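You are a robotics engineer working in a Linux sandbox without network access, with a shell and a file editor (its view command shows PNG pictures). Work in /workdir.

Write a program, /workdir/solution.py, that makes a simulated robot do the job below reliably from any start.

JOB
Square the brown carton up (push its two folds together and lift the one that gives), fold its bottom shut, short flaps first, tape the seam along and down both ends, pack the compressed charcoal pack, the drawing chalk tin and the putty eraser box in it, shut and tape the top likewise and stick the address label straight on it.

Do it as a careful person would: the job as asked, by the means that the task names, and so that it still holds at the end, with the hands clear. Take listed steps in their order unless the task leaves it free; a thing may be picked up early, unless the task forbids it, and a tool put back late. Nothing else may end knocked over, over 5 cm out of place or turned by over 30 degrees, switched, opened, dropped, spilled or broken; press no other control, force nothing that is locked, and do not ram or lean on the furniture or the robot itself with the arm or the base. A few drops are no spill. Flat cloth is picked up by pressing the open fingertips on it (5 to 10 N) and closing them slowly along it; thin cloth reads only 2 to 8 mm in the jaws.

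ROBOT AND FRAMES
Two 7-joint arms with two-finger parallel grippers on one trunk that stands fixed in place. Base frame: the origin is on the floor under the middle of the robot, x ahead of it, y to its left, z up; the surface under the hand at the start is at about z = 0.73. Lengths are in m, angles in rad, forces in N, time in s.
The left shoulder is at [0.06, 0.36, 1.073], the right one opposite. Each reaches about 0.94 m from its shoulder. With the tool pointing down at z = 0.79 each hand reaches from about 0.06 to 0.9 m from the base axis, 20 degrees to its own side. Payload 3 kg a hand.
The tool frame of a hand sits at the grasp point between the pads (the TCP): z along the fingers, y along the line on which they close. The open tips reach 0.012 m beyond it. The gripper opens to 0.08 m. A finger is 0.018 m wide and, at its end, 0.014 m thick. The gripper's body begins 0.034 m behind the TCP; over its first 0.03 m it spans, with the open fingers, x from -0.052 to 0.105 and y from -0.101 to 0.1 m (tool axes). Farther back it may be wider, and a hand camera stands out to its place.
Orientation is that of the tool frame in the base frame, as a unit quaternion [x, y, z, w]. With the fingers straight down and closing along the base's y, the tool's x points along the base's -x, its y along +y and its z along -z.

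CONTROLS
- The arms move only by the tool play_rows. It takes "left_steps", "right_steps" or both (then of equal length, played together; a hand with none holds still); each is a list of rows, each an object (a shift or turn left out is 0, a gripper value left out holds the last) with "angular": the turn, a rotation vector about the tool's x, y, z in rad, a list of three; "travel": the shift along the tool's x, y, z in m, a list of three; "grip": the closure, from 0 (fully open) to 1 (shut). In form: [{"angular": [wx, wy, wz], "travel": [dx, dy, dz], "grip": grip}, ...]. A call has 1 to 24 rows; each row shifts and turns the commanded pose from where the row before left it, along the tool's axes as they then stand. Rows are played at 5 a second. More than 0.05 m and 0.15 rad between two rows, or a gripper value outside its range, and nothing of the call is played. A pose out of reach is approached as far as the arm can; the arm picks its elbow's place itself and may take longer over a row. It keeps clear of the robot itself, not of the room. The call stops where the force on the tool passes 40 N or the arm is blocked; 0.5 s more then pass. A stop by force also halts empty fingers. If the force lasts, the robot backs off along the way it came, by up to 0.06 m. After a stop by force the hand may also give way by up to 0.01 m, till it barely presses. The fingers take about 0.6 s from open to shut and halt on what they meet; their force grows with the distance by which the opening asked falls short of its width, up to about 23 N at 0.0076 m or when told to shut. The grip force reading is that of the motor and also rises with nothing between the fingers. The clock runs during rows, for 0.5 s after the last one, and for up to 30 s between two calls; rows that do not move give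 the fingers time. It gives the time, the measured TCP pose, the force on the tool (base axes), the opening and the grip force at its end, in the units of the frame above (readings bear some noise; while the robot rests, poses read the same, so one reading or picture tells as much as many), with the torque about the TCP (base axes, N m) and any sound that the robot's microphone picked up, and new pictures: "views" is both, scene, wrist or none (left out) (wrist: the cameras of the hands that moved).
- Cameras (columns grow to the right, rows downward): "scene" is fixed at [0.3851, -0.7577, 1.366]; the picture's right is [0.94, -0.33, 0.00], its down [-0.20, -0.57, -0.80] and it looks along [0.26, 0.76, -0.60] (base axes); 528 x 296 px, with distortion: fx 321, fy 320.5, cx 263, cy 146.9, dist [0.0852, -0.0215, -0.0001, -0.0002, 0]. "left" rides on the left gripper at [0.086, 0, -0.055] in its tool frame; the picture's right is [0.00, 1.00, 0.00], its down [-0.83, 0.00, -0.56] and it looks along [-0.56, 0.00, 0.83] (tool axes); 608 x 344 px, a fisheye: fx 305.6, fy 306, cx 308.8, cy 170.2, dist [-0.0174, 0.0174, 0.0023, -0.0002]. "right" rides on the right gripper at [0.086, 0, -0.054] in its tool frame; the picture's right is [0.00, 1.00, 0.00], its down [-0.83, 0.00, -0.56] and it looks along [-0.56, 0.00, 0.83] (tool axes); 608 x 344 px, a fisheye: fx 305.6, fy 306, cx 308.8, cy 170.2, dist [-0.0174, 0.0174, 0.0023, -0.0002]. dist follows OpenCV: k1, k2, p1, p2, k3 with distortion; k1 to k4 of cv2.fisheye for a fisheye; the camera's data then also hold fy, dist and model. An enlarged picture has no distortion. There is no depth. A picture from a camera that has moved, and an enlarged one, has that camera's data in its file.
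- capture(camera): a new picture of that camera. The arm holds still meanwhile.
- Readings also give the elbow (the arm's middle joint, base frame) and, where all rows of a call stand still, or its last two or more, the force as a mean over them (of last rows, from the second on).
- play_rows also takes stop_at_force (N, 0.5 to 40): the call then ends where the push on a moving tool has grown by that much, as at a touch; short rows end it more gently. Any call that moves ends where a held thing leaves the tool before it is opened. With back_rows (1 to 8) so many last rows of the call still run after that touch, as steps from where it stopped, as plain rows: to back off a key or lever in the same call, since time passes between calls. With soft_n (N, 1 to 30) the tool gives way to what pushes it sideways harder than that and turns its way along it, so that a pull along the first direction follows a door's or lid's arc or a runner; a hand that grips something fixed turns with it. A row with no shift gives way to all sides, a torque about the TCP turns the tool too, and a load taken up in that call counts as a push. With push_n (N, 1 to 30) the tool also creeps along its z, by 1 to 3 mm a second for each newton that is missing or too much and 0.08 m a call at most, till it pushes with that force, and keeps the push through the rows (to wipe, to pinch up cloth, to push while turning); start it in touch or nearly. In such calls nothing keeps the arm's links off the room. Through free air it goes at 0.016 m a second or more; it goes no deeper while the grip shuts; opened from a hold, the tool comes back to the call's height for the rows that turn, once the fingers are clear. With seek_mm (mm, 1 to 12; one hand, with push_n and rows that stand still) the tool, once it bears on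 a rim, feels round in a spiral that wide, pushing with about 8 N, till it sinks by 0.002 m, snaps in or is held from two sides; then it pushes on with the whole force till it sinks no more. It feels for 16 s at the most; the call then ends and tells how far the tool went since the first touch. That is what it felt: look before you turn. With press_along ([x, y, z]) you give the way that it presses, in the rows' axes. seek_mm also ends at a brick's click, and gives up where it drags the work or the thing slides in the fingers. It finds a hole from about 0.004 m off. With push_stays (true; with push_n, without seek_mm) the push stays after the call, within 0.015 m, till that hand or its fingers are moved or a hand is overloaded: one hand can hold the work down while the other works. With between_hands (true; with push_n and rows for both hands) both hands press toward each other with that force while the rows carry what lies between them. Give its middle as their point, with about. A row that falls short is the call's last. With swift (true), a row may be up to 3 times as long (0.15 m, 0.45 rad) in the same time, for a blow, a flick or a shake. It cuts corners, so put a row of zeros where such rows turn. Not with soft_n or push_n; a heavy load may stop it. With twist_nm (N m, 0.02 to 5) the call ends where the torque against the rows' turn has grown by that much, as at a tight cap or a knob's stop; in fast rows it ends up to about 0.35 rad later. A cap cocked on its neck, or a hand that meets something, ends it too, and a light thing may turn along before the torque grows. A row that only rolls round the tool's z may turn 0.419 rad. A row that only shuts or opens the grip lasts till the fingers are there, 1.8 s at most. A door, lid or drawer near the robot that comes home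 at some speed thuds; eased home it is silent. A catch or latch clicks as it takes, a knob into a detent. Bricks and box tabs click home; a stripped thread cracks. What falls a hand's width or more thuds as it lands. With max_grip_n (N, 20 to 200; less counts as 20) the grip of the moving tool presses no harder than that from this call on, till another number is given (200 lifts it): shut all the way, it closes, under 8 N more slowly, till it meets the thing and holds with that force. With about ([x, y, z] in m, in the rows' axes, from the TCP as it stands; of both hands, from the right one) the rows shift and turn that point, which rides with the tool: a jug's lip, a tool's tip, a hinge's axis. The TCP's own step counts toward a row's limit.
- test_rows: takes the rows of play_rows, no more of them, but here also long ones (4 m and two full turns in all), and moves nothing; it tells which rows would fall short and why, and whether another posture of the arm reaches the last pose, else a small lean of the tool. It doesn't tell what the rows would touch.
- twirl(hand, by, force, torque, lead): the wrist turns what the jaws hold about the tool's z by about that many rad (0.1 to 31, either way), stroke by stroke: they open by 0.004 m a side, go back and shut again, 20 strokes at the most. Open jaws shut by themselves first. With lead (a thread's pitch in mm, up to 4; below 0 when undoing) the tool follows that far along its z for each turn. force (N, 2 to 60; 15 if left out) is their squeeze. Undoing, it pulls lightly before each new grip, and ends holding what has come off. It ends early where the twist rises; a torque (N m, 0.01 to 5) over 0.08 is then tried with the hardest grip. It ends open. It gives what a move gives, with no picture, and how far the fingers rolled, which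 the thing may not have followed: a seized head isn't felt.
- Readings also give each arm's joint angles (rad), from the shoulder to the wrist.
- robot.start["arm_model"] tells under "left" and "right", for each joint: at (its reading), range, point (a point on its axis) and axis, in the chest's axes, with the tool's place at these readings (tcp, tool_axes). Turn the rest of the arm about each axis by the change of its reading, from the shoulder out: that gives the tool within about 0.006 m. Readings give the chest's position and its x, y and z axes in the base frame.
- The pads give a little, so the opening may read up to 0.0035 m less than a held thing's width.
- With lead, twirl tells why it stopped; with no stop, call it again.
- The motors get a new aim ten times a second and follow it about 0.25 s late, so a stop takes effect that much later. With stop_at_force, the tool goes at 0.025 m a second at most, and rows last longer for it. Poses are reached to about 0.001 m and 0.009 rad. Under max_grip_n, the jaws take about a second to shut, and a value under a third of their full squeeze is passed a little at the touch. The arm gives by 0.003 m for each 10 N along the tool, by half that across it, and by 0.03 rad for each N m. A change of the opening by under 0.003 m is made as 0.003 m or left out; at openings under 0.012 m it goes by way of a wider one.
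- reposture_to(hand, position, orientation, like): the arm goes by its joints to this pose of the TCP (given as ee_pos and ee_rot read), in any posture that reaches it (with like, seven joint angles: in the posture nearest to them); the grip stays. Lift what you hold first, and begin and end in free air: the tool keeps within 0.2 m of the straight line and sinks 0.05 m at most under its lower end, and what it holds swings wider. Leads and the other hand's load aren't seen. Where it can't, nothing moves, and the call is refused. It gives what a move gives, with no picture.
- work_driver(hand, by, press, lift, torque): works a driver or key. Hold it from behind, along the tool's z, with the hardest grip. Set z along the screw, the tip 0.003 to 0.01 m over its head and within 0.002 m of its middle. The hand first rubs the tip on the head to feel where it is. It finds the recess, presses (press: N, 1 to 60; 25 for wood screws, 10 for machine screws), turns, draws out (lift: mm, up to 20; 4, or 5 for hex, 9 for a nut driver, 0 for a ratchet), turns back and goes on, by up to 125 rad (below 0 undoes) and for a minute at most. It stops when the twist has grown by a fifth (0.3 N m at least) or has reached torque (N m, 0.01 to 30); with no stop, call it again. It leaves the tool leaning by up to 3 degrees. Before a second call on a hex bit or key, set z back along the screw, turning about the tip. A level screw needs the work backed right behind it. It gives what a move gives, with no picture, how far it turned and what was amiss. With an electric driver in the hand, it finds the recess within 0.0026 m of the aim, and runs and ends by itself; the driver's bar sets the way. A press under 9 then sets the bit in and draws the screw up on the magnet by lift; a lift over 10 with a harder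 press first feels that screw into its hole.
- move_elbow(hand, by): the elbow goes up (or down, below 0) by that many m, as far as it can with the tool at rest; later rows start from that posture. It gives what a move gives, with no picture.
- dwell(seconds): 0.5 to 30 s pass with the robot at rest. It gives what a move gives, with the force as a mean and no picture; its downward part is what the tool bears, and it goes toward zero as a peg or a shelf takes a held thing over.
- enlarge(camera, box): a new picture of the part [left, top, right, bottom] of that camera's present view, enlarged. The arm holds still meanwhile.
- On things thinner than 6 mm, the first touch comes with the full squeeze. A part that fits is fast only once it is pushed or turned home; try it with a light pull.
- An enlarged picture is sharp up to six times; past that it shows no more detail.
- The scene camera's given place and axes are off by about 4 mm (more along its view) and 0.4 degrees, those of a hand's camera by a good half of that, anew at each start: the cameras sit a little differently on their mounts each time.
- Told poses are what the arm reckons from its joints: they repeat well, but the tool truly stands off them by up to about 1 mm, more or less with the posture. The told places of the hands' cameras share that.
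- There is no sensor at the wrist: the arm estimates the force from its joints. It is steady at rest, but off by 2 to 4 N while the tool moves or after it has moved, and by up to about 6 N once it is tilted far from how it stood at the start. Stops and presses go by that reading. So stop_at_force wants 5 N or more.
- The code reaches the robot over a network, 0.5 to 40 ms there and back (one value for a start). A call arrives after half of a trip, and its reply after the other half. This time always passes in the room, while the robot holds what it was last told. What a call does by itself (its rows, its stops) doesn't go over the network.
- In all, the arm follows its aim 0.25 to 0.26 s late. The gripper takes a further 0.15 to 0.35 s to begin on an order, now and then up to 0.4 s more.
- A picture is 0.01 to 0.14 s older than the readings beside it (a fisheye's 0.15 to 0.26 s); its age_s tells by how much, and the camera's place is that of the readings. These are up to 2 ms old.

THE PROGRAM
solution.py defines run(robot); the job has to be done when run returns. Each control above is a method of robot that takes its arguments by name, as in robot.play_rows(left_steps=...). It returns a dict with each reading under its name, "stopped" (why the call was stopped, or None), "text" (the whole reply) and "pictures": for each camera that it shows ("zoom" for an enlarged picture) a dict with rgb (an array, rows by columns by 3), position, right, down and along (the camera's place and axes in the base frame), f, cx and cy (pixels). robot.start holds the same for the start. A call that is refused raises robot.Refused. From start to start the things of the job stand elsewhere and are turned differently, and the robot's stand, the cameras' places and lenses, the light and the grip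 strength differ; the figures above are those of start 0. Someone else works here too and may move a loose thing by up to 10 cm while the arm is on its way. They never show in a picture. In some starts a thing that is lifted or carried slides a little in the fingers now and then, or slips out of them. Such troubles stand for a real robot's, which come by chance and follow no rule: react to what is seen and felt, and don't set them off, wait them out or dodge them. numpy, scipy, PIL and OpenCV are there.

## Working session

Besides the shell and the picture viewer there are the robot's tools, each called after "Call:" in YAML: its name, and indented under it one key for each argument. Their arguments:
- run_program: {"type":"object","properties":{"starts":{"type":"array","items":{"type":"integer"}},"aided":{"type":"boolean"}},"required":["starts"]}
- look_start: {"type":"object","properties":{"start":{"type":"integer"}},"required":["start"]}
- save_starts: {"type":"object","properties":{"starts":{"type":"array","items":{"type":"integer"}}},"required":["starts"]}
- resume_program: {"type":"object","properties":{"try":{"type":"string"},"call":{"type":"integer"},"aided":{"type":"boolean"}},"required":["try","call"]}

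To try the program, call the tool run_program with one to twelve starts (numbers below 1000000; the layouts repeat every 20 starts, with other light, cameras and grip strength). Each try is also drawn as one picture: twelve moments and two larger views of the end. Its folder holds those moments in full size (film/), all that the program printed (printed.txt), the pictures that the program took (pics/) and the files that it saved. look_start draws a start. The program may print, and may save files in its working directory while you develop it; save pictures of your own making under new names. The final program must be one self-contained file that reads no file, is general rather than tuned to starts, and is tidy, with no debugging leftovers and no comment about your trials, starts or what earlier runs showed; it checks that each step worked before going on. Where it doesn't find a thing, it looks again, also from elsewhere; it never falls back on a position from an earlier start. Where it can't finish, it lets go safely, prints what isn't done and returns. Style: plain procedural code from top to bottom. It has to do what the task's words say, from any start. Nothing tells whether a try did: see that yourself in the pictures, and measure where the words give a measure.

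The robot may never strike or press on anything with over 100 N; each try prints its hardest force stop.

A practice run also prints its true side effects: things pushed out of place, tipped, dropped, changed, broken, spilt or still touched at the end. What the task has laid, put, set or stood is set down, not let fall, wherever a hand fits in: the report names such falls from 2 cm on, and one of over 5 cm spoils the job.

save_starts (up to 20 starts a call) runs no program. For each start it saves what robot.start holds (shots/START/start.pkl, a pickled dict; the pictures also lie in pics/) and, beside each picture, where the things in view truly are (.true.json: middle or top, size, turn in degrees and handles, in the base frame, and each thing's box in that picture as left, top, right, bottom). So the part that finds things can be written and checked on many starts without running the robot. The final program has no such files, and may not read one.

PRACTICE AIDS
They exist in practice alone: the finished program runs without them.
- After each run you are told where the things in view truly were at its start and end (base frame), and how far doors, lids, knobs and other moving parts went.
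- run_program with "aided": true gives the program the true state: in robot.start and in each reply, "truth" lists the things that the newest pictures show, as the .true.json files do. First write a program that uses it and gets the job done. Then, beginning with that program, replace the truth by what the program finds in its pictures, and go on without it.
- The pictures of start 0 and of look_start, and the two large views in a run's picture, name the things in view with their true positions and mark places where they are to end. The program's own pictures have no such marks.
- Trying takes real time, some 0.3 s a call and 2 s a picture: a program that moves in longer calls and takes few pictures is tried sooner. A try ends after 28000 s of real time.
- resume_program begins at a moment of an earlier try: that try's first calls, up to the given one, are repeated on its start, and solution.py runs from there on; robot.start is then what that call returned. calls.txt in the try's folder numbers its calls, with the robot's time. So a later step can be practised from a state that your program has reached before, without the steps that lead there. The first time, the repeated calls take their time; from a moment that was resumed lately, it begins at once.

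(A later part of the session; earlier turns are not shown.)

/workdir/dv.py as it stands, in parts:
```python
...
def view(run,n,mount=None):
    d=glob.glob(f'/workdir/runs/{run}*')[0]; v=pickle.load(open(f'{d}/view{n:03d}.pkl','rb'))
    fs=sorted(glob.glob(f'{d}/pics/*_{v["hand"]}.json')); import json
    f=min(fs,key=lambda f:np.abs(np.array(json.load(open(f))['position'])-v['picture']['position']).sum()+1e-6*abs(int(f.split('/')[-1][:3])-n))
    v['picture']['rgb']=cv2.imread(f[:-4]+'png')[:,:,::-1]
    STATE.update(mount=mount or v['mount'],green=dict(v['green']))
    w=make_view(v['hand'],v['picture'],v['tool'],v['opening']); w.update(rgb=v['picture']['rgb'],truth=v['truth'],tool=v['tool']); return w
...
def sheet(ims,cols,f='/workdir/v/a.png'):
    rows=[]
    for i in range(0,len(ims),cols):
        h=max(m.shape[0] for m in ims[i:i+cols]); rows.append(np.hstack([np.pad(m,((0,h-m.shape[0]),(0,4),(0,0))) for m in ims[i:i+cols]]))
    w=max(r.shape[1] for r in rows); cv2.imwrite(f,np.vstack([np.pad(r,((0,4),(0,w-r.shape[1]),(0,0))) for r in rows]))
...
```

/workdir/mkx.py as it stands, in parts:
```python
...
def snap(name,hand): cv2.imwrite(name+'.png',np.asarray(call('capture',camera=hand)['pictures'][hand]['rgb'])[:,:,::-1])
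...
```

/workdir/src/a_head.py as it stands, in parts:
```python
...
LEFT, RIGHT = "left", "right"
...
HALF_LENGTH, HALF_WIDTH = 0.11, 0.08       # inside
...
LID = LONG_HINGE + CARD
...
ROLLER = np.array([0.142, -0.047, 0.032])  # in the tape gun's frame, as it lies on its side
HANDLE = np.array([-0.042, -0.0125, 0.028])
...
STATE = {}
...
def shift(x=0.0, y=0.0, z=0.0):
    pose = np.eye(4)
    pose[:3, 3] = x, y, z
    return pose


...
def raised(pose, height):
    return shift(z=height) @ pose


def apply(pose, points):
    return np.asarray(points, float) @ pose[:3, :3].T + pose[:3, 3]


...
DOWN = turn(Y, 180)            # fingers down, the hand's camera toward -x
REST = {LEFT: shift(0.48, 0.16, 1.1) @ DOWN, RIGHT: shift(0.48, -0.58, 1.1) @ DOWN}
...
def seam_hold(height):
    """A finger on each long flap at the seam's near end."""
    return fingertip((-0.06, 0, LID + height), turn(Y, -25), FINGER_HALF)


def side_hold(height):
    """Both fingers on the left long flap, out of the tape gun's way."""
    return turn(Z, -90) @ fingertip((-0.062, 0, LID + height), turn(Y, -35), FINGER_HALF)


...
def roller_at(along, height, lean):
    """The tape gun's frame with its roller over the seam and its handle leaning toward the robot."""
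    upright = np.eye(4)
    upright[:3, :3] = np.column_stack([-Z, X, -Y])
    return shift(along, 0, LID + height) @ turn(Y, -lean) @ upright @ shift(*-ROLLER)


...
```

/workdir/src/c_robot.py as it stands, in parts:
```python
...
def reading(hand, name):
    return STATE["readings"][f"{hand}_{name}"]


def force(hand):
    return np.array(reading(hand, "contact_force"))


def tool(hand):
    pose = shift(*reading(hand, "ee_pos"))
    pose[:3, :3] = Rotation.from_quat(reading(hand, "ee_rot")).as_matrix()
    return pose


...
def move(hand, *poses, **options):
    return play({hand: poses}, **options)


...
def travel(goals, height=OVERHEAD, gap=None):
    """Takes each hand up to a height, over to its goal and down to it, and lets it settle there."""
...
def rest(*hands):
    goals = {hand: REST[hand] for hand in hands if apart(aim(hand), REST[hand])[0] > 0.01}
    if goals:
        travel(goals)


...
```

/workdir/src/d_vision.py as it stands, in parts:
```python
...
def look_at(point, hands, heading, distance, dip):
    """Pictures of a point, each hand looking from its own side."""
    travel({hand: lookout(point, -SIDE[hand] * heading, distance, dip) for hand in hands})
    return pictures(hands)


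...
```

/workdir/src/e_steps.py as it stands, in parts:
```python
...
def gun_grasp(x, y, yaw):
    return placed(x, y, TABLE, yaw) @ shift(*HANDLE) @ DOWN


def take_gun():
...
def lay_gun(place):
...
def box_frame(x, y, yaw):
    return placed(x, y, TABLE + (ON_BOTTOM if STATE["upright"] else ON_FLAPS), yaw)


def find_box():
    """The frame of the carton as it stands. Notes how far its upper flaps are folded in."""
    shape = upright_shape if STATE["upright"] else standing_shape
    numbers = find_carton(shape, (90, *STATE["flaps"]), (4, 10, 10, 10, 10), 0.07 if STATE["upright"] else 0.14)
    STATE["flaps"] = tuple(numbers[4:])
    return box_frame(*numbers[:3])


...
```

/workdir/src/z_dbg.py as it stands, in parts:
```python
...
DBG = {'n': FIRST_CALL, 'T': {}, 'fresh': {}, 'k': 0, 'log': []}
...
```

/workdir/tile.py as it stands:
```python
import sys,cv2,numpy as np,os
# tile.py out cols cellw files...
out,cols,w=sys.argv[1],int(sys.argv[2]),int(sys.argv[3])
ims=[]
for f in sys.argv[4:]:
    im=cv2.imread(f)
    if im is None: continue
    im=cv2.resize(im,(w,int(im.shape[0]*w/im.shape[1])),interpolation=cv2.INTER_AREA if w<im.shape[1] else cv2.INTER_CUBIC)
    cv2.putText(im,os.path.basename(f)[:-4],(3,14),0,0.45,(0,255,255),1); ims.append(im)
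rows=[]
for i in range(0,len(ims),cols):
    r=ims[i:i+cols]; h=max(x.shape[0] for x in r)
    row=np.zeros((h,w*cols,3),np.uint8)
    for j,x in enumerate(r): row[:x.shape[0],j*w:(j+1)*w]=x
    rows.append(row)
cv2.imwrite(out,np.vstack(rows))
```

View /workdir/v/a.png

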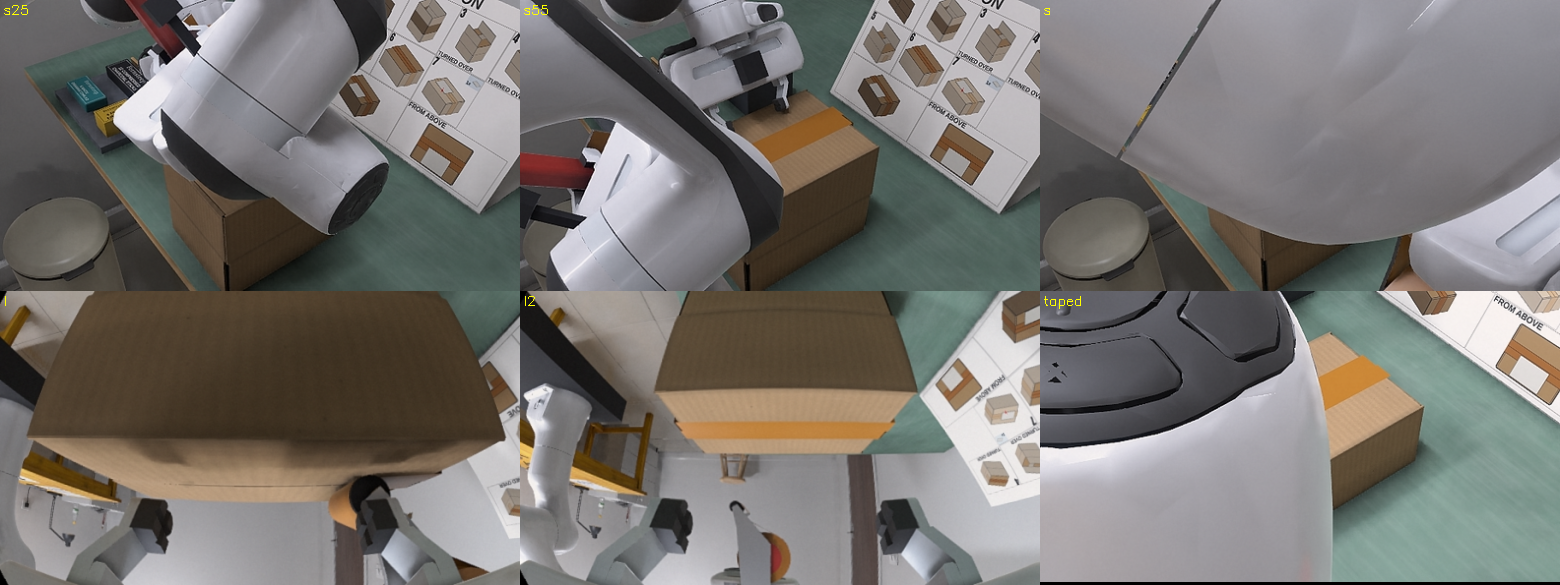

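```bash
cd /workdir && ls runs/054_start14/film runs/054_start14/pics | head -40; python3 tile.py v/a.png 3 520 runs/054_start14/[a-e].png runs/046_start14/s.png
```

```text
runs/054_start14/film:
00_486s.png
01_486s.png
02_497s.png
03_497s.png
04_497s.png
05_497s.png
06_524s.png
07_524s.png
08_524s.png
09_524s.png
10_539s.png
11_539s.png

runs/054_start14/pics:
325_scene.json
325_scene.png
326_zoom.json
326_zoom.png
335_zoom.json
335_zoom.png
341_zoom.json
341_zoom.png
354_zoom.json
354_zoom.png
358_zoom.json
358_zoom.png
```

View /workdir/v/a.png

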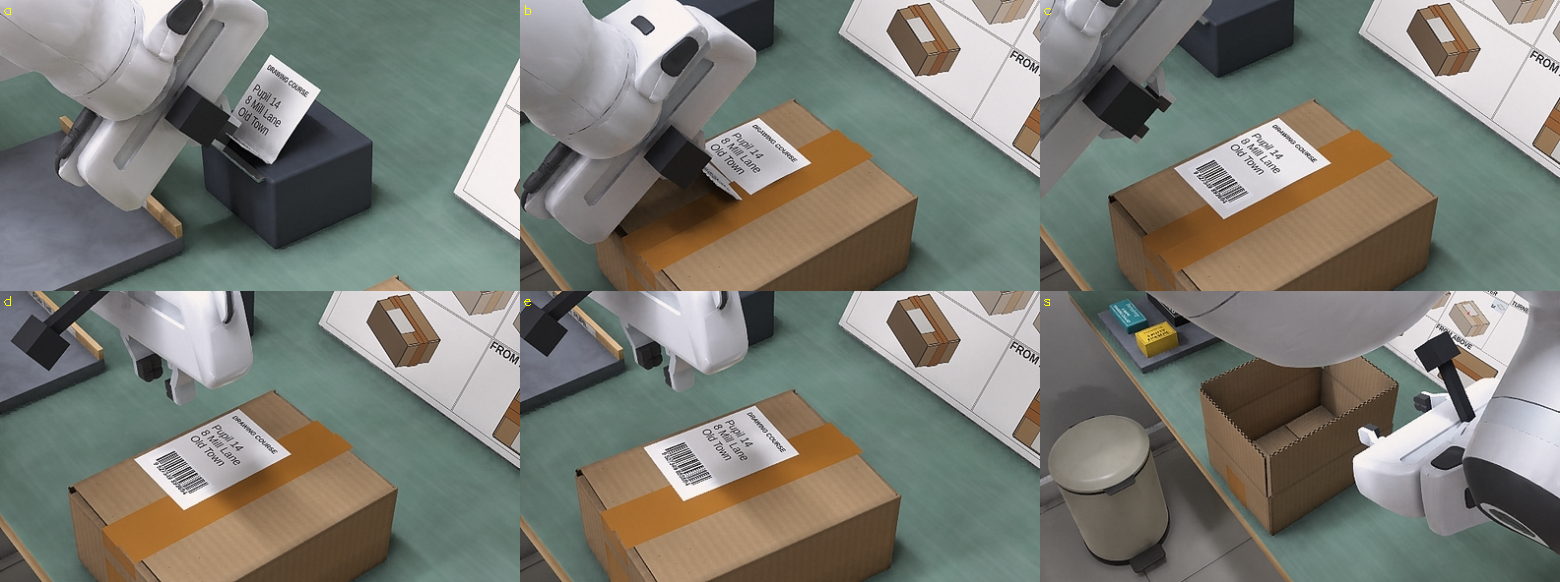

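```bash
cd /workdir && ls runs/063_start14/film; sed -n '132,147p' runs/063_start14/log.txt | cut -c1-200 | grep -v ' L\['; python3 - <<'EOF'
exec(open('dv.py').read())
vs=[view('063_start14',n) for n in (124,125,155,156)]
ims=[cv2.resize(np.ascontiguousarray(v['rgb'][:200,180:440,::-1]),None,fx=1.5,fy=1.5,interpolation=cv2.INTER_CUBIC) for v in vs]
f=sorted(glob.glob('runs/063_start14/film/*'))
sheet(ims+[cv2.imread(f[-1])],4)
EOF
```

```text
00_0s.png
01_23s.png
02_38s.png
03_63s.png
04_86s.png
05_106s.png
06_129s.png
07_163s.png
08_198s.png
09_255s.png
10_302s.png
11_340s.png
132 t275 play take_gun:677<tape_seam:898 | R[0.6248, -0.6705, 0.8127] F[-1.2, 1.4, 1.4] o0.0560 | bbf=90 fbf=90 lbf=90 lw=90 rbf=90 c[0.628, -0.251, 0.856] y1 t90 | 
133 t278 play take_gun:678<tape_seam:898 | R[0.6246, -0.6704, 0.7568] F[-0.9, 2.3, 2.4] o0.0560 | bbf=90 fbf=90 lbf=90 lw=90 rbf=90 c[0.628, -0.251, 0.856] y1 t90 | 
134 t280 play set_jaws:338<take_gun:679 | R[0.6243, -0.6704, 0.7572] F[-0.8, 1.1, 1.0] o0.0220 | bbf=90 fbf=90 lbf=90 lw=90 rbf=90 c[0.628, -0.251, 0.856] y1 t90 | 
135 t281 play take_gun:681<tape_seam:898 | R[0.6248, -0.6709, 0.7772] F[0.0, 1.5, -4.2] o0.0220 | bbf=90 fbf=90 lbf=90 lw=90 rbf=90 c[0.628, -0.251, 0.856] y1 t90 | 
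136 t286 play tape_seam:899<<module>:74 | R[0.684, -0.3637, 1.1202] F[-1.9, 0.2, -2.2] o0.0220 | bbf=90 fbf=90 lbf=90 lw=90 rbf=90 c[0.628, -0.252, 0.856] y1 t90 | 
137 t288 play roll:894<tape_seam:900 | R[0.8053, -0.1611, 1.0596] F[-1.7, 1.4, -1.3] o0.0220 | bbf=90 fbf=90 lbf=90 lw=90 rbf=90 c[0.628, -0.252, 0.856] y1 t90 | 
138 t290 play roll:894<tape_seam:902 | R[0.7828, -0.1618, 1.0406] F[-0.7, 1.2, -2.4] o0.0220 | bbf=90 fbf=90 lbf=90 lw=90 rbf=90 c[0.628, -0.252, 0.856] y1 t90 | 
139 t295 play roll:894<tape_seam:903 | R[0.7198, -0.1628, 1.0973] F[-2.8, 0.6, -2.1] o0.0220 | bbf=90 fbf=90 lbf=90 lw=90 rbf=90 c[0.628, -0.252, 0.856] y1 t90 | 
143 t307 play roll:894<tape_seam:910 | R[0.4916, -0.1674, 1.0857] F[0.1, 1.5, 5.9] o0.0220 | bbf=90 fbf=90 lbf=90 lw=90 rbf=90 c[0.629, -0.252, 0.856] y1 t90 | heard: rip, rip, rip
144 t312 play roll:894<tape_seam:910 | R[0.3723, -0.1694, 0.9886] F[-0.4, 0.6, -0.8] o0.0220 | bbf=90 fbf=90 lbf=90 lw=90 rbf=90 c[0.629, -0.252, 0.856] y1 t90 | heard: rip
145 t315 play roll:894<tape_seam:912 | R[0.4407, -0.1683, 1.0321] F[-7.2, 0.6, -3.0] o0.0220 | bbf=90 fbf=90 lbf=90 lw=90 rbf=90 c[0.635, -0.25, 0.856] y2 t90 | heard: snap
146 t317 play roll:894<tape_seam:913 | R[0.3931, -0.1695, 1.1425] F[-3.2, 1.2, -1.5] o0.0220 | bbf=90 fbf=90 lbf=90 lw=90 rbf=90 c[0.634, -0.25, 0.856] y3 t90 | 
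```

View /workdir/v/a.png

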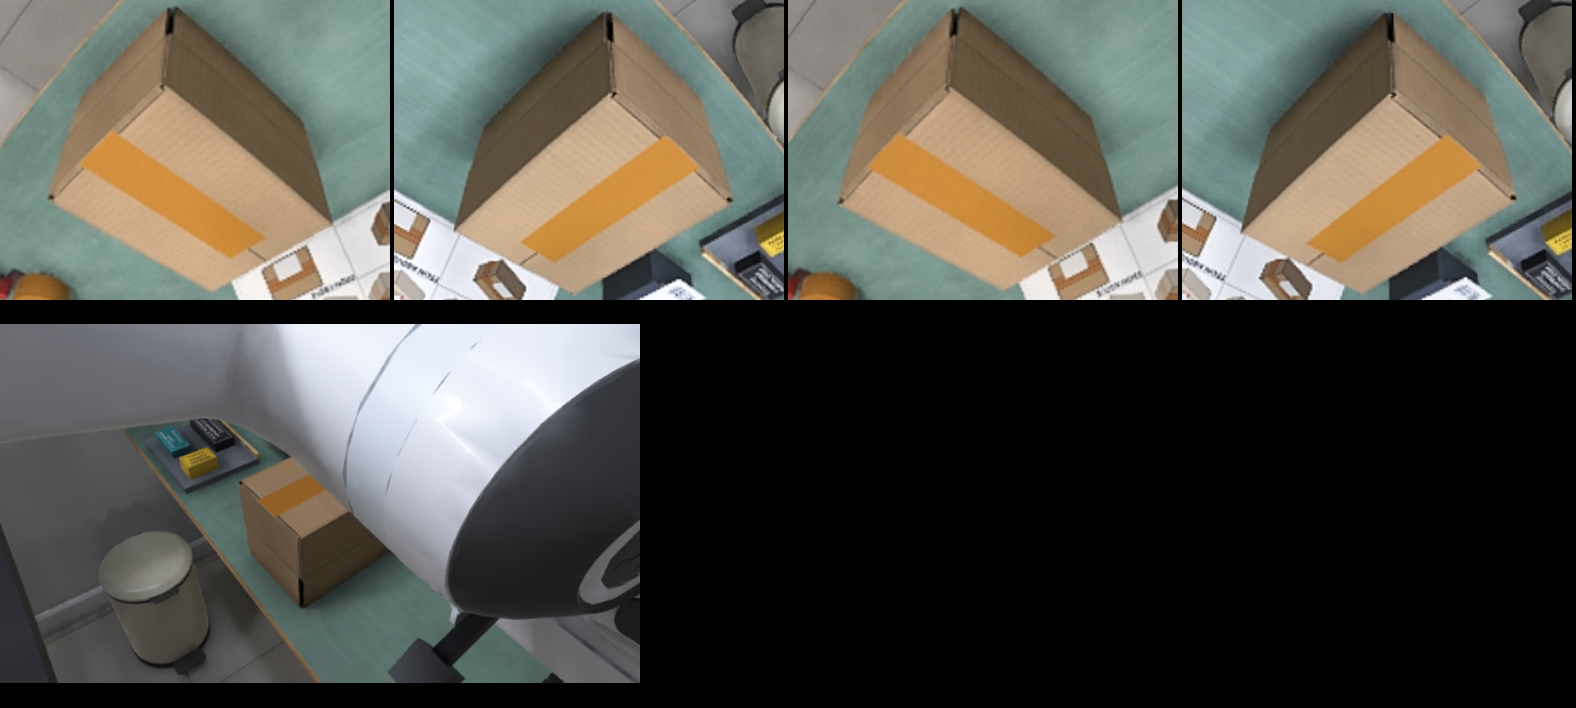

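```bash
cd /workdir && cat > x.py <<'EOF'
def experiment():
    box = box_frame(*STATE["carton"]); wall = HALF_LENGTH + 0.0085
    beside = gun_grasp(box[0, 3] + 0.04, box[1, 3] - 0.28, 0)
    def gun_pose(along, height, lean, aside=0.0):
        return box @ shift(y=-aside) @ roller_at(along, height, lean) @ shift(*HANDLE) @ DOWN
    def roll(*spots, **options):
        return move(RIGHT, *[gun_pose(*spot) for spot in spots], **options)
    def tell(s):
        r=apply(np.linalg.inv(box)@tool(RIGHT)@np.linalg.inv(shift(*HANDLE) @ DOWN),ROLLER)-(0,0,LID)
        print(s,(1000*(r-(s[0],0,s[1]))).round(1),'F',force(RIGHT),'M',reading(RIGHT,'moment'),reading(RIGHT,'opening'),DBG['fresh'].get('brown carton',{}).get('centre'))
    travel({LEFT: box @ seam_hold(0.06), RIGHT: REST[RIGHT]}, gap=0.064)
    move(LEFT, box @ seam_hold(-0.006), speed=0.05)
    take_gun()
    move(RIGHT, raised(beside, 0.02), raised(beside, 0.08), gun_pose(0.02, 0.03, 0, 0.2))
    roll((0.08, 0.03, 0, 0.12), (0.145, 0.03, 0), (0.145, -0.03, 0))
    for s in ((0.135,-0.05,0),(0.128,-0.05,0),(0.125,-0.05,0),(0.122,-0.05,0),(wall,-0.05,0),(wall,-0.025,0),(wall,-0.005,0),(0.117,0.002,0),(0.1135,0.0065,0),(0.108,0.0085,0),(0.1,0.007,0),(0.06,0.007,0)):
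        roll(s,s,s,speed=0.04); tell(s)
    move(LEFT, box @ seam_hold(0.007), speed=0.02)
    move(LEFT, box @ shift(-0.02) @ seam_hold(0.06), box @ shift(y=0.12) @ side_hold(0.06), box @ side_hold(0.02))
    move(LEFT, box @ side_hold(-0.007), speed=0.03); print(force(LEFT))
    for s in ((0, 0.007, 0), (-0.06, 0.007, 25), (-0.108, 0.007, 55), (-0.1145, 0.005, 55), (-0.1185, 0, 55),(-0.12,-0.007,55),(-0.12, -0.025, 55),(-0.12, -0.05, 55)): roll(s,s,s,speed=0.05, spin=23); tell(s)
    for b in (48,42,36,30): s=(-0.122, -0.05, b); roll(s, spin=10); tell(s)
    roll((-0.14, -0.05, 30), (-0.17, -0.03, 30), (-0.17, 0.06, 30), speed=0.1)
    move(LEFT, box @ side_hold(0.015), speed=0.05)
    move(LEFT, box @ shift(y=0.1) @ side_hold(0.11))
    move(RIGHT, gun_pose(-0.17, 0.06, 30, 0.2), raised(beside, 0.15), raised(beside, 0.02))
    lay_gun('aside'); STATE["flaps"] = (90, 90, 90, 90); box=find_box(); snap('a',LEFT); snap('b',RIGHT)
    rest(LEFT); look_at(apply(box,(0.11,0,0.03)),[RIGHT],125,0.26,50); snap('c',RIGHT)
EOF
python3 mkx.py 063_start14 7 96 x.py
```

```text
(no output)
```

Call:
resume_program:
  try: "063_start14"
  call: 96
  aided: true

```text
start 14: the program ran to its end; ended at 287 s after 54 calls; force stops 0; side effects: none; picture: runs/064_start14/film.png
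truly, at the start (base frame, m): brown carton middle [0.643, -0.105, 0.732], turned -90.0 degrees; compressed charcoal pack middle [0.626, 0.267, 0.76], turned -90.0 degrees; brown carton inside top [0.603, -0.105, 0.813], turned -90.0 degrees; drawing chalk tin middle [0.536, 0.282, 0.759], turned -90.0 degrees; putty eraser box middle [0.546, 0.167, 0.765], turned 0.0 degrees; address label middle [0.76, 0.14, 0.805], turned -90.0 degrees; order board middle [0.581, 0.237, 0.746], turned -90.0 degrees; brown carton front bottom flap middle [0.557, -0.105, 0.732], turned to 0.0 degrees (shut 90.0, open 0.0); brown carton left bottom flap middle [0.561, -0.075, 0.738], turned to 0.0 degrees (shut 90.0, open 0.0); brown carton left wall middle [0.643, -0.075, 0.738], turned to 2.0 degrees (shut 90.0, open 0.0); brown carton back bottom flap middle [0.557, -0.265, 0.741], turned to 0.0 degrees (shut 90.0, open 0.0); brown carton back wall middle [0.643, -0.265, 0.741], turned to 178.0 degrees (shut 90.0, open 0.0); brown carton right bottom flap middle [0.561, -0.295, 0.735], turned to -0.0 degrees (shut 90.0, open 0.0); brown carton right wall middle [0.643, -0.295, 0.735], turned to 2.0 degrees (shut 90.0, open 0.0); brown carton left top flap middle [0.725, -0.075, 0.738], turned to 0.0 degrees (shut 90.0, open 0.0); brown carton front top flap middle [0.729, -0.105, 0.732], turned to 0.0 degrees (shut 90.0, open 0.0)
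truly, at the end (base frame, m): brown carton middle [0.628, -0.251, 0.856], turned 1.0 degrees; compressed charcoal pack middle [0.626, 0.267, 0.76], turned -90.0 degrees; brown carton inside top [0.626, -0.169, 0.896], turned 1.0 degrees; drawing chalk tin middle [0.536, 0.282, 0.759], turned -90.0 degrees; putty eraser box middle [0.546, 0.167, 0.765], turned 0.0 degrees; address label middle [0.76, 0.14, 0.805], turned -90.0 degrees; brown carton right bottom flap middle [0.698, -0.168, 0.898], turned to 90.5 degrees (shut 90.0, open 0.0); brown carton right wall middle [0.738, -0.167, 0.856], turned to 89.8 degrees (shut 90.0, open 0.0); brown carton front bottom flap middle [0.627, -0.21, 0.903], turned to 89.3 degrees (shut 90.0, open 0.0); brown carton back bottom flap middle [0.626, -0.128, 0.902], turned to 89.5 degrees (shut 90.0, open 0.0); brown carton left bottom flap middle [0.555, -0.17, 0.898], turned to 89.7 degrees (shut 90.0, open 0.0); brown carton back wall middle [0.626, -0.087, 0.856], turned to 90.2 degrees (shut 90.0, open 0.0); brown carton right top flap middle [0.738, -0.168, 0.774], turned to -0.0 degrees (shut 90.0, open 0.0); brown carton front top flap middle [0.628, -0.25, 0.77], turned to 0.8 degrees (shut 90.0, open 0.0); brown carton left wall middle [0.515, -0.171, 0.856], turned to 89.8 degrees (shut 90.0, open 0.0); leaflet middle [1.014, -0.16, 0.863], turned -90.0 degrees
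truly, parts that move: brown carton front bottom flap turns from 90 (shut) to 0 (open) degrees: 0 at the start, 0 to 90.3 on the way, 89.3 at the end; brown carton left bottom flap turns from 90 (shut) to 0 (open) degrees: 0 at the start, 0 to 137.3 on the way, 89.7 at the end; brown carton left wall turns from 90 (shut) to 0 (open) degrees: 2 at the start, 2 to 135 on the way, 89.8 at the end; brown carton back bottom flap turns from 90 (shut) to 0 (open) degrees: 0 at the start, -2.3 to 90.3 on the way, 89.5 at the end; brown carton back wall turns from 90 (shut) to 0 (open) degrees: 178 at the start, 45 to 178 on the way, 90.2 at the end; brown carton right bottom flap turns from 90 (shut) to 0 (open) degrees: -0 at the start, -0 to 150.4 on the way, 90.5 at the end; brown carton right wall turns from 90 (shut) to 0 (open) degrees: 2 at the start, 2 to 135 on the way, 89.8 at the end; brown carton left top flap turns from 90 (shut) to 0 (open) degrees: 0 at the start, 0 to 0 on the way, -0 at the end
 roll:1201 heard: rip
(0.1185, -0.05, 0) [ 5.8  0.9 -0.2] F [ 0.7  2.5 -1.7] M [-0.23, -0.72, -0.3] 0.022 [0.627, -0.251, 0.856]
   #112 roll:1201 heard: rip
(0.1185, -0.025, 0) [ 5.2  0.5 -0.5] F [ 2.1  0.  -1.8] M [-0.27, -0.73, -0.17] 0.022 [0.627, -0.251, 0.856]
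   #113 roll:1201 heard: rip
(0.1185, -0.005, 0) [2.5 1.  0.6] F [-1.   2.   1.3] M [-0.23, -0.46, -0.41] 0.022 [0.627, -0.251, 0.856]
(0.117, 0.002, 0) [-0.1  0.5  0.1] F [-2.   1.4 -3.4] M [0.04, -0.09, -0.13] 0.022 [0.627, -0.251, 0.856]
(0.1135, 0.0065, 0) [-0.8  0.8 -0. ] F [-3.4  0.9 -3.2] M [-0.03, -0.08, -0.23] 0.022 [0.627, -0.251, 0.856]
(0.108, 0.0085, 0) [-0.5  0.6 -0. ] F [-1.8  2.8 -3.8] M [-0.03, 0.0, -0.11] 0.022 [0.627, -0.251, 0.856]
(0.1, 0.007, 0) [-0.7  0.6  0.3] F [-1.2  2.3 -1.4] M [-0.24, -0.07, -0.03] 0.022 [0.627, -0.251, 0.856]
(0.06, 0.007, 0) [-0.7  1.3 -0.1] F [-3.1  0.2 -3.1] M [-0.04, 0.02, -0.46] 0.022 [0.627, -0.251, 0.856]
[ 0.2  0.  12.5]
   #122 roll:1201 heard: snap
(0, 0.007, 0) [-0.4  0.2 -0.3] F [-0.9  2.8 -3.3] M [-0.07, 0.13, -0.05] 0.022 [0.627, -0.251, 0.856]
   #123 roll:1201 heard: rip, rip
(-0.06, 0.007, 25) [-0.1  0.6  0.9] F [-1.7  0.3 -1.3] M [-0.13, 0.16, -0.1] 0.022 [0.627, -0.251, 0.856]
   #124 roll:1201 heard: rip, rip
(-0.108, 0.007, 55) [-0.8  0.1 -0.2] F [-2.1 -0.9 -2.6] M [-0.07, 0.31, -0.15] 0.022 [0.627, -0.252, 0.856]
(-0.1145, 0.005, 55) [-1.2  0.4  0.4] F [-2.7  1.5 -1.9] M [-0.23, 0.34, -0.23] 0.022 [0.627, -0.251, 0.856]
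(-0.1185, 0, 55) [-1.1 -0.2  0.1] F [-1.7  2.  -0.6] M [-0.26, 0.35, -0.06] 0.022 [0.627, -0.251, 0.856]
(-0.12, -0.007, 55) [-1.6  1.  -0.4] F [-4.7  0.6  1.5] M [-0.44, 0.45, -0.08] 0.022 [0.627, -0.251, 0.856]
(-0.12, -0.025, 55) [-2.6  0.4 -1. ] F [-4.1  1.  -1.2] M [-0.28, 0.47, -0.15] 0.022 [0.627, -0.251, 0.856]
(-0.12, -0.05, 55) [-2.2  0.2 -1.4] F [-5.   0.8 -2.4] M [-0.15, 0.46, 0.13] 0.022 [0.627, -0.251, 0.856]
(-0.122, -0.05, 48) [-0.6 -0.5  0.5] F [-3.6  2.1 -2.3] M [-0.27, 0.17, -0.23] 0.022 [0.627, -0.251, 0.856]
(-0.122, -0.05, 42) [-0.8  1.2 -0. ] F [-3.9 -0.2 -1.8] M [-0.38, 0.66, -0.2] 0.022 [0.627, -0.251, 0.856]
   #132 roll:1201 heard: snap
(-0.122, -0.05, 36) [-4.3  0.8 -0.7] F [-4.5  1.2  0.3] M [-0.59, 0.59, -0.01] 0.022 [0.627, -0.251, 0.856]
(-0.122, -0.05, 30) [-5.3  1.5 -0.2] F [-9.3  0.5  1.2] M [-0.44, 0.9, -0.21] 0.022 [0.628, -0.251, 0.856]
  fit 143 brown stan q0.93 (0.626 -0.169 0.8) [ 90  86  98 100  90] err -1.2 0.1 -0.2 bbf=90 fbf=89 lbf=90 lw=90 rbf=90
end #150 t287 cpu 1
```

```bash
cd /workdir && head -12 runs/064_start14/printed.txt; python3 tile.py v/a.png 3 520 runs/064_start14/[a-c].png
```

```text
  fit 100 red gun_ q1.00 (0.666 -0.657 0.4) 
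(0.135, -0.05, 0) [-0.5  0.6  0.2] F [-2.3  1.4 -1. ] M [-0.33, 0.03, -0.07] 0.022 [0.627, -0.251, 0.856]
(0.128, -0.05, 0) [-0.6  0.2  0.2] F [-1.3  0.5 -1.4] M [-0.3, 0.05, -0.06] 0.022 [0.627, -0.251, 0.856]
(0.125, -0.05, 0) [0.2 1.  0.3] F [-0.7  0.3 -2.5] M [-0.2, 0.0, 0.03] 0.022 [0.627, -0.251, 0.856]
(0.122, -0.05, 0) [ 2.7  1.  -0.5] F [ 1.8 -0.3 -1.9] M [-0.2, -0.35, -0.02] 0.022 [0.627, -0.251, 0.856]
   #111 roll:1201 heard: rip
(0.1185, -0.05, 0) [ 5.8  0.9 -0.2] F [ 0.7  2.5 -1.7] M [-0.23, -0.72, -0.3] 0.022 [0.627, -0.251, 0.856]
   #112 roll:1201 heard: rip
(0.1185, -0.025, 0) [ 5.2  0.5 -0.5] F [ 2.1  0.  -1.8] M [-0.27, -0.73, -0.17] 0.022 [0.627, -0.251, 0.856]
   #113 roll:1201 heard: rip
(0.1185, -0.005, 0) [2.5 1.  0.6] F [-1.   2.   1.3] M [-0.23, -0.46, -0.41] 0.022 [0.627, -0.251, 0.856]
(0.117, 0.002, 0) [-0.1  0.5  0.1] F [-2.   1.4 -3.4] M [0.04, -0.09, -0.13] 0.022 [0.627, -0.251, 0.856]
```

View /workdir/v/a.png

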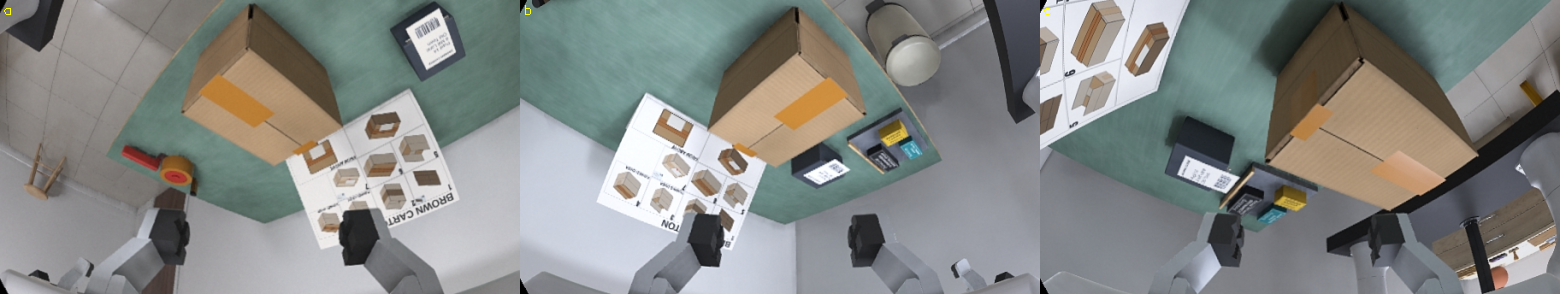

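```bash
cd /workdir
cat > x.py <<'EOF'
def experiment():
    box = box_frame(*STATE["carton"]); wall = HALF_LENGTH + 0.0085
    beside = gun_grasp(box[0, 3] + 0.04, box[1, 3] - 0.28, 0)
    S={'slack':0}
    def gun_pose(along, height, lean, aside=0.0):
        return box @ shift(y=-aside) @ roller_at(along, height, lean) @ shift(S['slack']) @ shift(*HANDLE) @ DOWN
    def roll(*spots, **options):
        return move(RIGHT, *[gun_pose(*spot) for spot in spots], **options)
    def where():
        return apply(np.linalg.inv(box)@tool(RIGHT)@np.linalg.inv(shift(S['slack']) @shift(*HANDLE) @ DOWN),ROLLER)-(0,0,LID)
    def tell(s):
        r=where(); c=DBG['fresh'].get('brown carton',{}).get('centre')
        print(np.round(s,4),(1000*(r-(s[0],0,s[1]))).round(1)[::2],'F',force(RIGHT)[::2],'M',reading(RIGHT,'moment')[1],reading(RIGHT,'opening'),c and c[0])
    travel({LEFT: box @ seam_hold(0.06), RIGHT: REST[RIGHT]}, gap=0.064)
    move(LEFT, box @ seam_hold(-0.007), speed=0.05); print(force(LEFT))
    take_gun()
    move(RIGHT, raised(beside, 0.02), raised(beside, 0.08), gun_pose(0.02, 0.03, 0, 0.2))
    roll((0.08, 0.03, 0, 0.12), (0.145, 0.03, 0), (0.145, -0.03, 0))
    for s in ((0.135,-0.055,0),(0.121,-0.055,0),(0.12,-0.055,0),(0.119,-0.055,0),(0.117,-0.055,0),(0.115,-0.055,0),(0.118,-0.008,0),(0.120,0.004,0),(0.116,0.012,0),(0.108,0.015,0),(0.1,0.014,0)):
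        roll(s,s,speed=0.04); tell(s)
    free=force(RIGHT)[2]
    for h in np.arange(0.012,-0.004,-0.0015):
        s=(0.1,h,0); roll(s,s); tell(s)
        if force(RIGHT)[2]-free>7: break
    S['slack']=0.009-h
    s=(0.06,0.009,0); roll(s,speed=0.04); tell(s)
    move(LEFT, box @ seam_hold(0.007), speed=0.02)
    move(LEFT, box @ shift(-0.02) @ seam_hold(0.06), box @ shift(y=0.12) @ side_hold(0.06), box @ side_hold(0.02))
    move(LEFT, box @ side_hold(-0.008), speed=0.03); print(force(LEFT))
    for s in ((0, 0.009, 0), (-0.06, 0.008, 25), (-0.106, 0.007, 55), (-0.1135, 0.005, 55), (-0.118, 0, 55),(-0.1205,-0.008,55),(-0.1205, -0.025, 55),(-0.1205, -0.055, 55)): roll(s,s,speed=0.05, spin=23); tell(s)
    STATE['heard']=''
    for b in (46,42,38,34,30):
        s=(-0.124, -0.055, b); roll(s, spin=10); tell(s)
        if 'snap' in STATE['heard']: break
    roll((-0.14, -0.05, 30), (-0.17, -0.03, 30), (-0.17, 0.06, 30), speed=0.1)
    move(LEFT, box @ side_hold(0.015), speed=0.05)
    move(LEFT, box @ shift(y=0.1) @ side_hold(0.11))
    move(RIGHT, gun_pose(-0.17, 0.06, 30, 0.2), raised(beside, 0.15), raised(beside, 0.02))
    lay_gun('aside'); STATE["flaps"] = (90, 90, 90, 90); box=find_box(); snap('a',LEFT); snap('b',RIGHT)
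    rest(LEFT); look_at(apply(box,(0.11,0,0.03)),[RIGHT],125,0.26,50); snap('c',RIGHT)
EOF
python3 mkx.py 063_start14 7 96 x.py
```

```text
(no output)
```

Call:
resume_program:
  try: "063_start14"
  call: 96
  aided: true

```text
start 14: the program ran to its end; ended at 259 s after 40 calls; force stops 1, the hardest at 41 N; side effects: parcel back bottom is still touched; parcel gun is still touched; picture: runs/065_start14/film.png
truly, at the start (base frame, m): brown carton middle [0.643, -0.105, 0.732], turned -90.0 degrees; compressed charcoal pack middle [0.626, 0.267, 0.76], turned -90.0 degrees; brown carton inside top [0.603, -0.105, 0.813], turned -90.0 degrees; drawing chalk tin middle [0.536, 0.282, 0.759], turned -90.0 degrees; putty eraser box middle [0.546, 0.167, 0.765], turned 0.0 degrees; address label middle [0.76, 0.14, 0.805], turned -90.0 degrees; order board middle [0.581, 0.237, 0.746], turned -90.0 degrees; brown carton front bottom flap middle [0.557, -0.105, 0.732], turned to 0.0 degrees (shut 90.0, open 0.0); brown carton left bottom flap middle [0.561, -0.075, 0.738], turned to 0.0 degrees (shut 90.0, open 0.0); brown carton left wall middle [0.643, -0.075, 0.738], turned to 2.0 degrees (shut 90.0, open 0.0); brown carton back bottom flap middle [0.557, -0.265, 0.741], turned to 0.0 degrees (shut 90.0, open 0.0); brown carton back wall middle [0.643, -0.265, 0.741], turned to 178.0 degrees (shut 90.0, open 0.0); brown carton right bottom flap middle [0.561, -0.295, 0.735], turned to -0.0 degrees (shut 90.0, open 0.0); brown carton right wall middle [0.643, -0.295, 0.735], turned to 2.0 degrees (shut 90.0, open 0.0); brown carton left top flap middle [0.725, -0.075, 0.738], turned to 0.0 degrees (shut 90.0, open 0.0); brown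 carton front top flap middle [0.729, -0.105, 0.732], turned to 0.0 degrees (shut 90.0, open 0.0)
truly, at the end (base frame, m): brown carton middle [0.671, -0.238, 0.856], turned 9.0 degrees; compressed charcoal pack middle [0.626, 0.267, 0.76], turned -90.0 degrees; brown carton inside top [0.658, -0.158, 0.896], turned 9.0 degrees; drawing chalk tin middle [0.536, 0.282, 0.759], turned -90.0 degrees; putty eraser box middle [0.546, 0.167, 0.765], turned 0.0 degrees; address label middle [0.76, 0.14, 0.805], turned -90.0 degrees; brown carton back bottom flap middle [0.652, -0.117, 0.902], turned to 90.3 degrees (shut 90.0, open 0.0); red tape gun middle [0.425, -0.168, 0.994], turned 1.0 degrees; brown carton back wall middle [0.646, -0.077, 0.856], turned to 90.2 degrees (shut 90.0, open 0.0); brown carton left bottom flap middle [0.588, -0.169, 0.898], turned to 90.1 degrees (shut 90.0, open 0.0); brown carton front bottom flap middle [0.665, -0.198, 0.902], turned to 90.3 degrees (shut 90.0, open 0.0); brown carton right bottom flap middle [0.729, -0.147, 0.898], turned to 90.5 degrees (shut 90.0, open 0.0); brown carton left wall middle [0.548, -0.175, 0.856], turned to 89.8 degrees (shut 90.0, open 0.0); brown carton back top flap middle [0.646, -0.077, 0.77], turned to 1.0 degrees (shut 90.0, open 0.0); brown carton left top flap middle [0.548, -0.175, 0.774], turned to -0.0 degrees (shut 90.0, open 0.0); brown carton front top flap middle [0.671, -0.238, 0.77], turned to 0.3 degrees (shut 90.0, open 0.0)
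truly, parts that move: brown carton front bottom flap turns from 90 (shut) to 0 (open) degrees: 0 at the start, 0 to 90.3 on the way, 90.3 at the end; brown carton left bottom flap turns from 90 (shut) to 0 (open) degrees: 0 at the start, 0 to 90.1 on the way, 90.1 at the end; brown carton left wall turns from 90 (shut) to 0 (open) degrees: 2 at the start, 2 to 90 on the way, 89.8 at the end; brown carton back bottom flap turns from 90 (shut) to 0 (open) degrees: 0 at the start, 0 to 90.3 on the way, 90.3 at the end; brown carton back wall turns from 90 (shut) to 0 (open) degrees: 178 at the start, 90 to 178 on the way, 90.2 at the end; brown carton right bottom flap turns from 90 (shut) to 0 (open) degrees: -0 at the start, -0 to 90.5 on the way, 90.5 at the end; brown carton right wall turns from 90 (shut) to 0 (open) degrees: 2 at the start, 2 to 89.9 on the way, 89.8 at the end; brown carton left top flap turns from 90 (shut) to 0 (open) degrees: 0 at the start, 0 to 0 on the way, -0 at the end
 0.626
[0.12  0.004 0.   ] [-1.9 -0.2] F [-3.5 -1. ] M 0.11 0.022 0.626
[0.116 0.012 0.   ] [-1.2  0.2] F [-1.1 -2.8] M 0.02 0.022 0.626
[0.108 0.015 0.   ] [-1.2  0.4] F [-1.6 -3. ] M -0.04 0.022 0.626
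[0.1   0.014 0.   ] [-1.9 -0.3] F [-2.6 -2.3] M -0.08 0.022 0.626
[0.1   0.012 0.   ] [-1.6  0.4] F [-1.3 -3. ] M -0.03 0.022 0.626
[0.1   0.011 0.   ] [-1.4  0.2] F [-1.7 -1.8] M -0.03 0.022 0.626
[0.1   0.009 0.   ] [-1.1  0.1] F [-3.6 -2.2] M -0.02 0.022 0.626
[0.1   0.007 0.   ] [-1.7 -0. ] F [-2.2 -1.9] M -0.05 0.022 0.626
   #122 roll:1202 heard: rip
[0.1   0.006 0.   ] [-1.8  0.2] F [-2.2  0.2] M -0.07 0.022 0.626
[0.1   0.004 0.   ] [-1.9  1.6] F [-1.7  5. ] M -0.03 0.022 0.626
   #124 roll:1202 heard: rip
[0.06  0.009 0.   ] [-1.7  1.3] F [-1.1  6.7] M 0.05 0.022 0.626
[-0.8  1.1 12.1]
   #128 roll:1202 heard: rip, rip
[0.    0.009 0.   ] [-2.1  1.3] F [-1.9  6. ] M 0.15 0.022 0.626
   #129 roll:1202 heard: rip, rip
[-0.06   0.008 25.   ] [0.  1.5] F [-0.3  3.8] M -0.16 0.022 0.626
   #130 roll:1202 heard: rip
[-0.106  0.007 55.   ] [-0.5  0.8] F [-3.   1.2] M -0.22 0.022 0.626
[-0.114  0.005 55.   ] [-0.3  2.1] F [-3.5  2.7] M -0.46 0.022 0.626
[-0.118  0.    55.   ] [-1.8  2.5] F [-7.4 10. ] M -0.28 0.022 0.626
[-0.12  -0.008 55.   ] [-1.8  7.6] F [-13.   19.6] M -1.01 0.022 0.626
[-0.12  -0.025 55.   ] [-3.5  8.1] F [-18.1  20. ] M -1.18 0.0244 0.638
[-0.12  -0.055 55.   ] [ 2.5 17.1] F [-22.   24.8] M -2.61 0.0272 0.662
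   #136 roll:1202 stops so far: 1, the hardest at 41 N stopped in row 5 (right hand): the force on the tool passed its limit at 41 N (the readings are from after the stop); the c
Traceback (most recent call last):
  File "solution.py", line 1184, in run
    try: _run(robot)
         ~~~~^^^^^^^
  File "solution.py", line 1237, in _run
    begin(robot); experiment()
                  ~~~~~~~~~~^^
  File "solution.py", line 1227, in experiment
    s=(-0.124, -0.055, b); roll(s, spin=10); tell(s)
                           ~~~~^^^^^^^^^^^^
  File "solution.py", line 1202, in roll
    return move(RIGHT, *[gun_pose(*spot) for spot in spots], **options)
  File "solution.py", line 329, in move
    return play({hand: poses}, **options)
  File "solution.py", line 316, in play
    raise Trouble(reply["stopped"] or "a pose is out of reach")
<run_path>.Trouble: stopped in row 5 (right hand): the force on the tool passed its limit at 41 N (the readings are from after the stop); the commanded pose is now the measured one

end #136 t259 cpu 1
```

```bash
cd /workdir && head -24 runs/065_start14/printed.txt; python3 tile.py v/a.png 3 520 runs/065_start14/[a-c].png
```

```text
[-0.1  0.6 10.7]
  fit 100 red gun_ q1.00 (0.665 -0.657 0.3) err 3.2 1.7 0.3 
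[ 0.135 -0.055  0.   ] [-1.   0.5] F [-2.2  0.8] M -0.02 0.022 0.627
[ 0.121 -0.055  0.   ] [ 3.  -0.3] F [ 0.8 -1.7] M -0.47 0.022 0.627
[ 0.12  -0.055  0.   ] [ 4.  -0.4] F [ 1.6 -2.2] M -0.57 0.022 0.626
[ 0.119 -0.055  0.   ] [ 4.6 -0.5] F [ 3.3 -1.1] M -0.71 0.022 0.626
[ 0.117 -0.055  0.   ] [5.7 0.1] F [ 3.5 -1.1] M -0.91 0.022 0.626
[ 0.115 -0.055  0.   ] [ 6.5 -0.2] F [ 4.4 -2.9] M -0.93 0.022 0.626
   #113 roll:1202 heard: rip
[ 0.118 -0.008  0.   ] [ 2.5 -0.2] F [ 1.3 -1.6] M -0.64 0.022 0.626
[0.12  0.004 0.   ] [-1.9 -0.2] F [-3.5 -1. ] M 0.11 0.022 0.626
[0.116 0.012 0.   ] [-1.2  0.2] F [-1.1 -2.8] M 0.02 0.022 0.626
[0.108 0.015 0.   ] [-1.2  0.4] F [-1.6 -3. ] M -0.04 0.022 0.626
[0.1   0.014 0.   ] [-1.9 -0.3] F [-2.6 -2.3] M -0.08 0.022 0.626
[0.1   0.012 0.   ] [-1.6  0.4] F [-1.3 -3. ] M -0.03 0.022 0.626
[0.1   0.011 0.   ] [-1.4  0.2] F [-1.7 -1.8] M -0.03 0.022 0.626
[0.1   0.009 0.   ] [-1.1  0.1] F [-3.6 -2.2] M -0.02 0.022 0.626
[0.1   0.007 0.   ] [-1.7 -0. ] F [-2.2 -1.9] M -0.05 0.022 0.626
   #122 roll:1202 heard: rip
[0.1   0.006 0.   ] [-1.8  0.2] F [-2.2  0.2] M -0.07 0.022 0.626
[0.1   0.004 0.   ] [-1.9  1.6] F [-1.7  5. ] M -0.03 0.022 0.626
   #124 roll:1202 heard: rip
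[0.06  0.009 0.   ] [-1.7  1.3] F [-1.1  6.7] M 0.05 0.022 0.626
[-0.8  1.1 12.1][ WARN:0@0.007] global loadsave.cpp:275 findDecoder imread_('runs/065_start14/[a-c].png'): can't open/read file: check file path/integrity
Traceback (most recent call last):
  File "/workdir/tile.py", line 16, in <module>
    cv2.imwrite(out,np.vstack(rows))
                    ~~~~~~~~~^^^^^^
ValueError: need at least one array to concatenate
```

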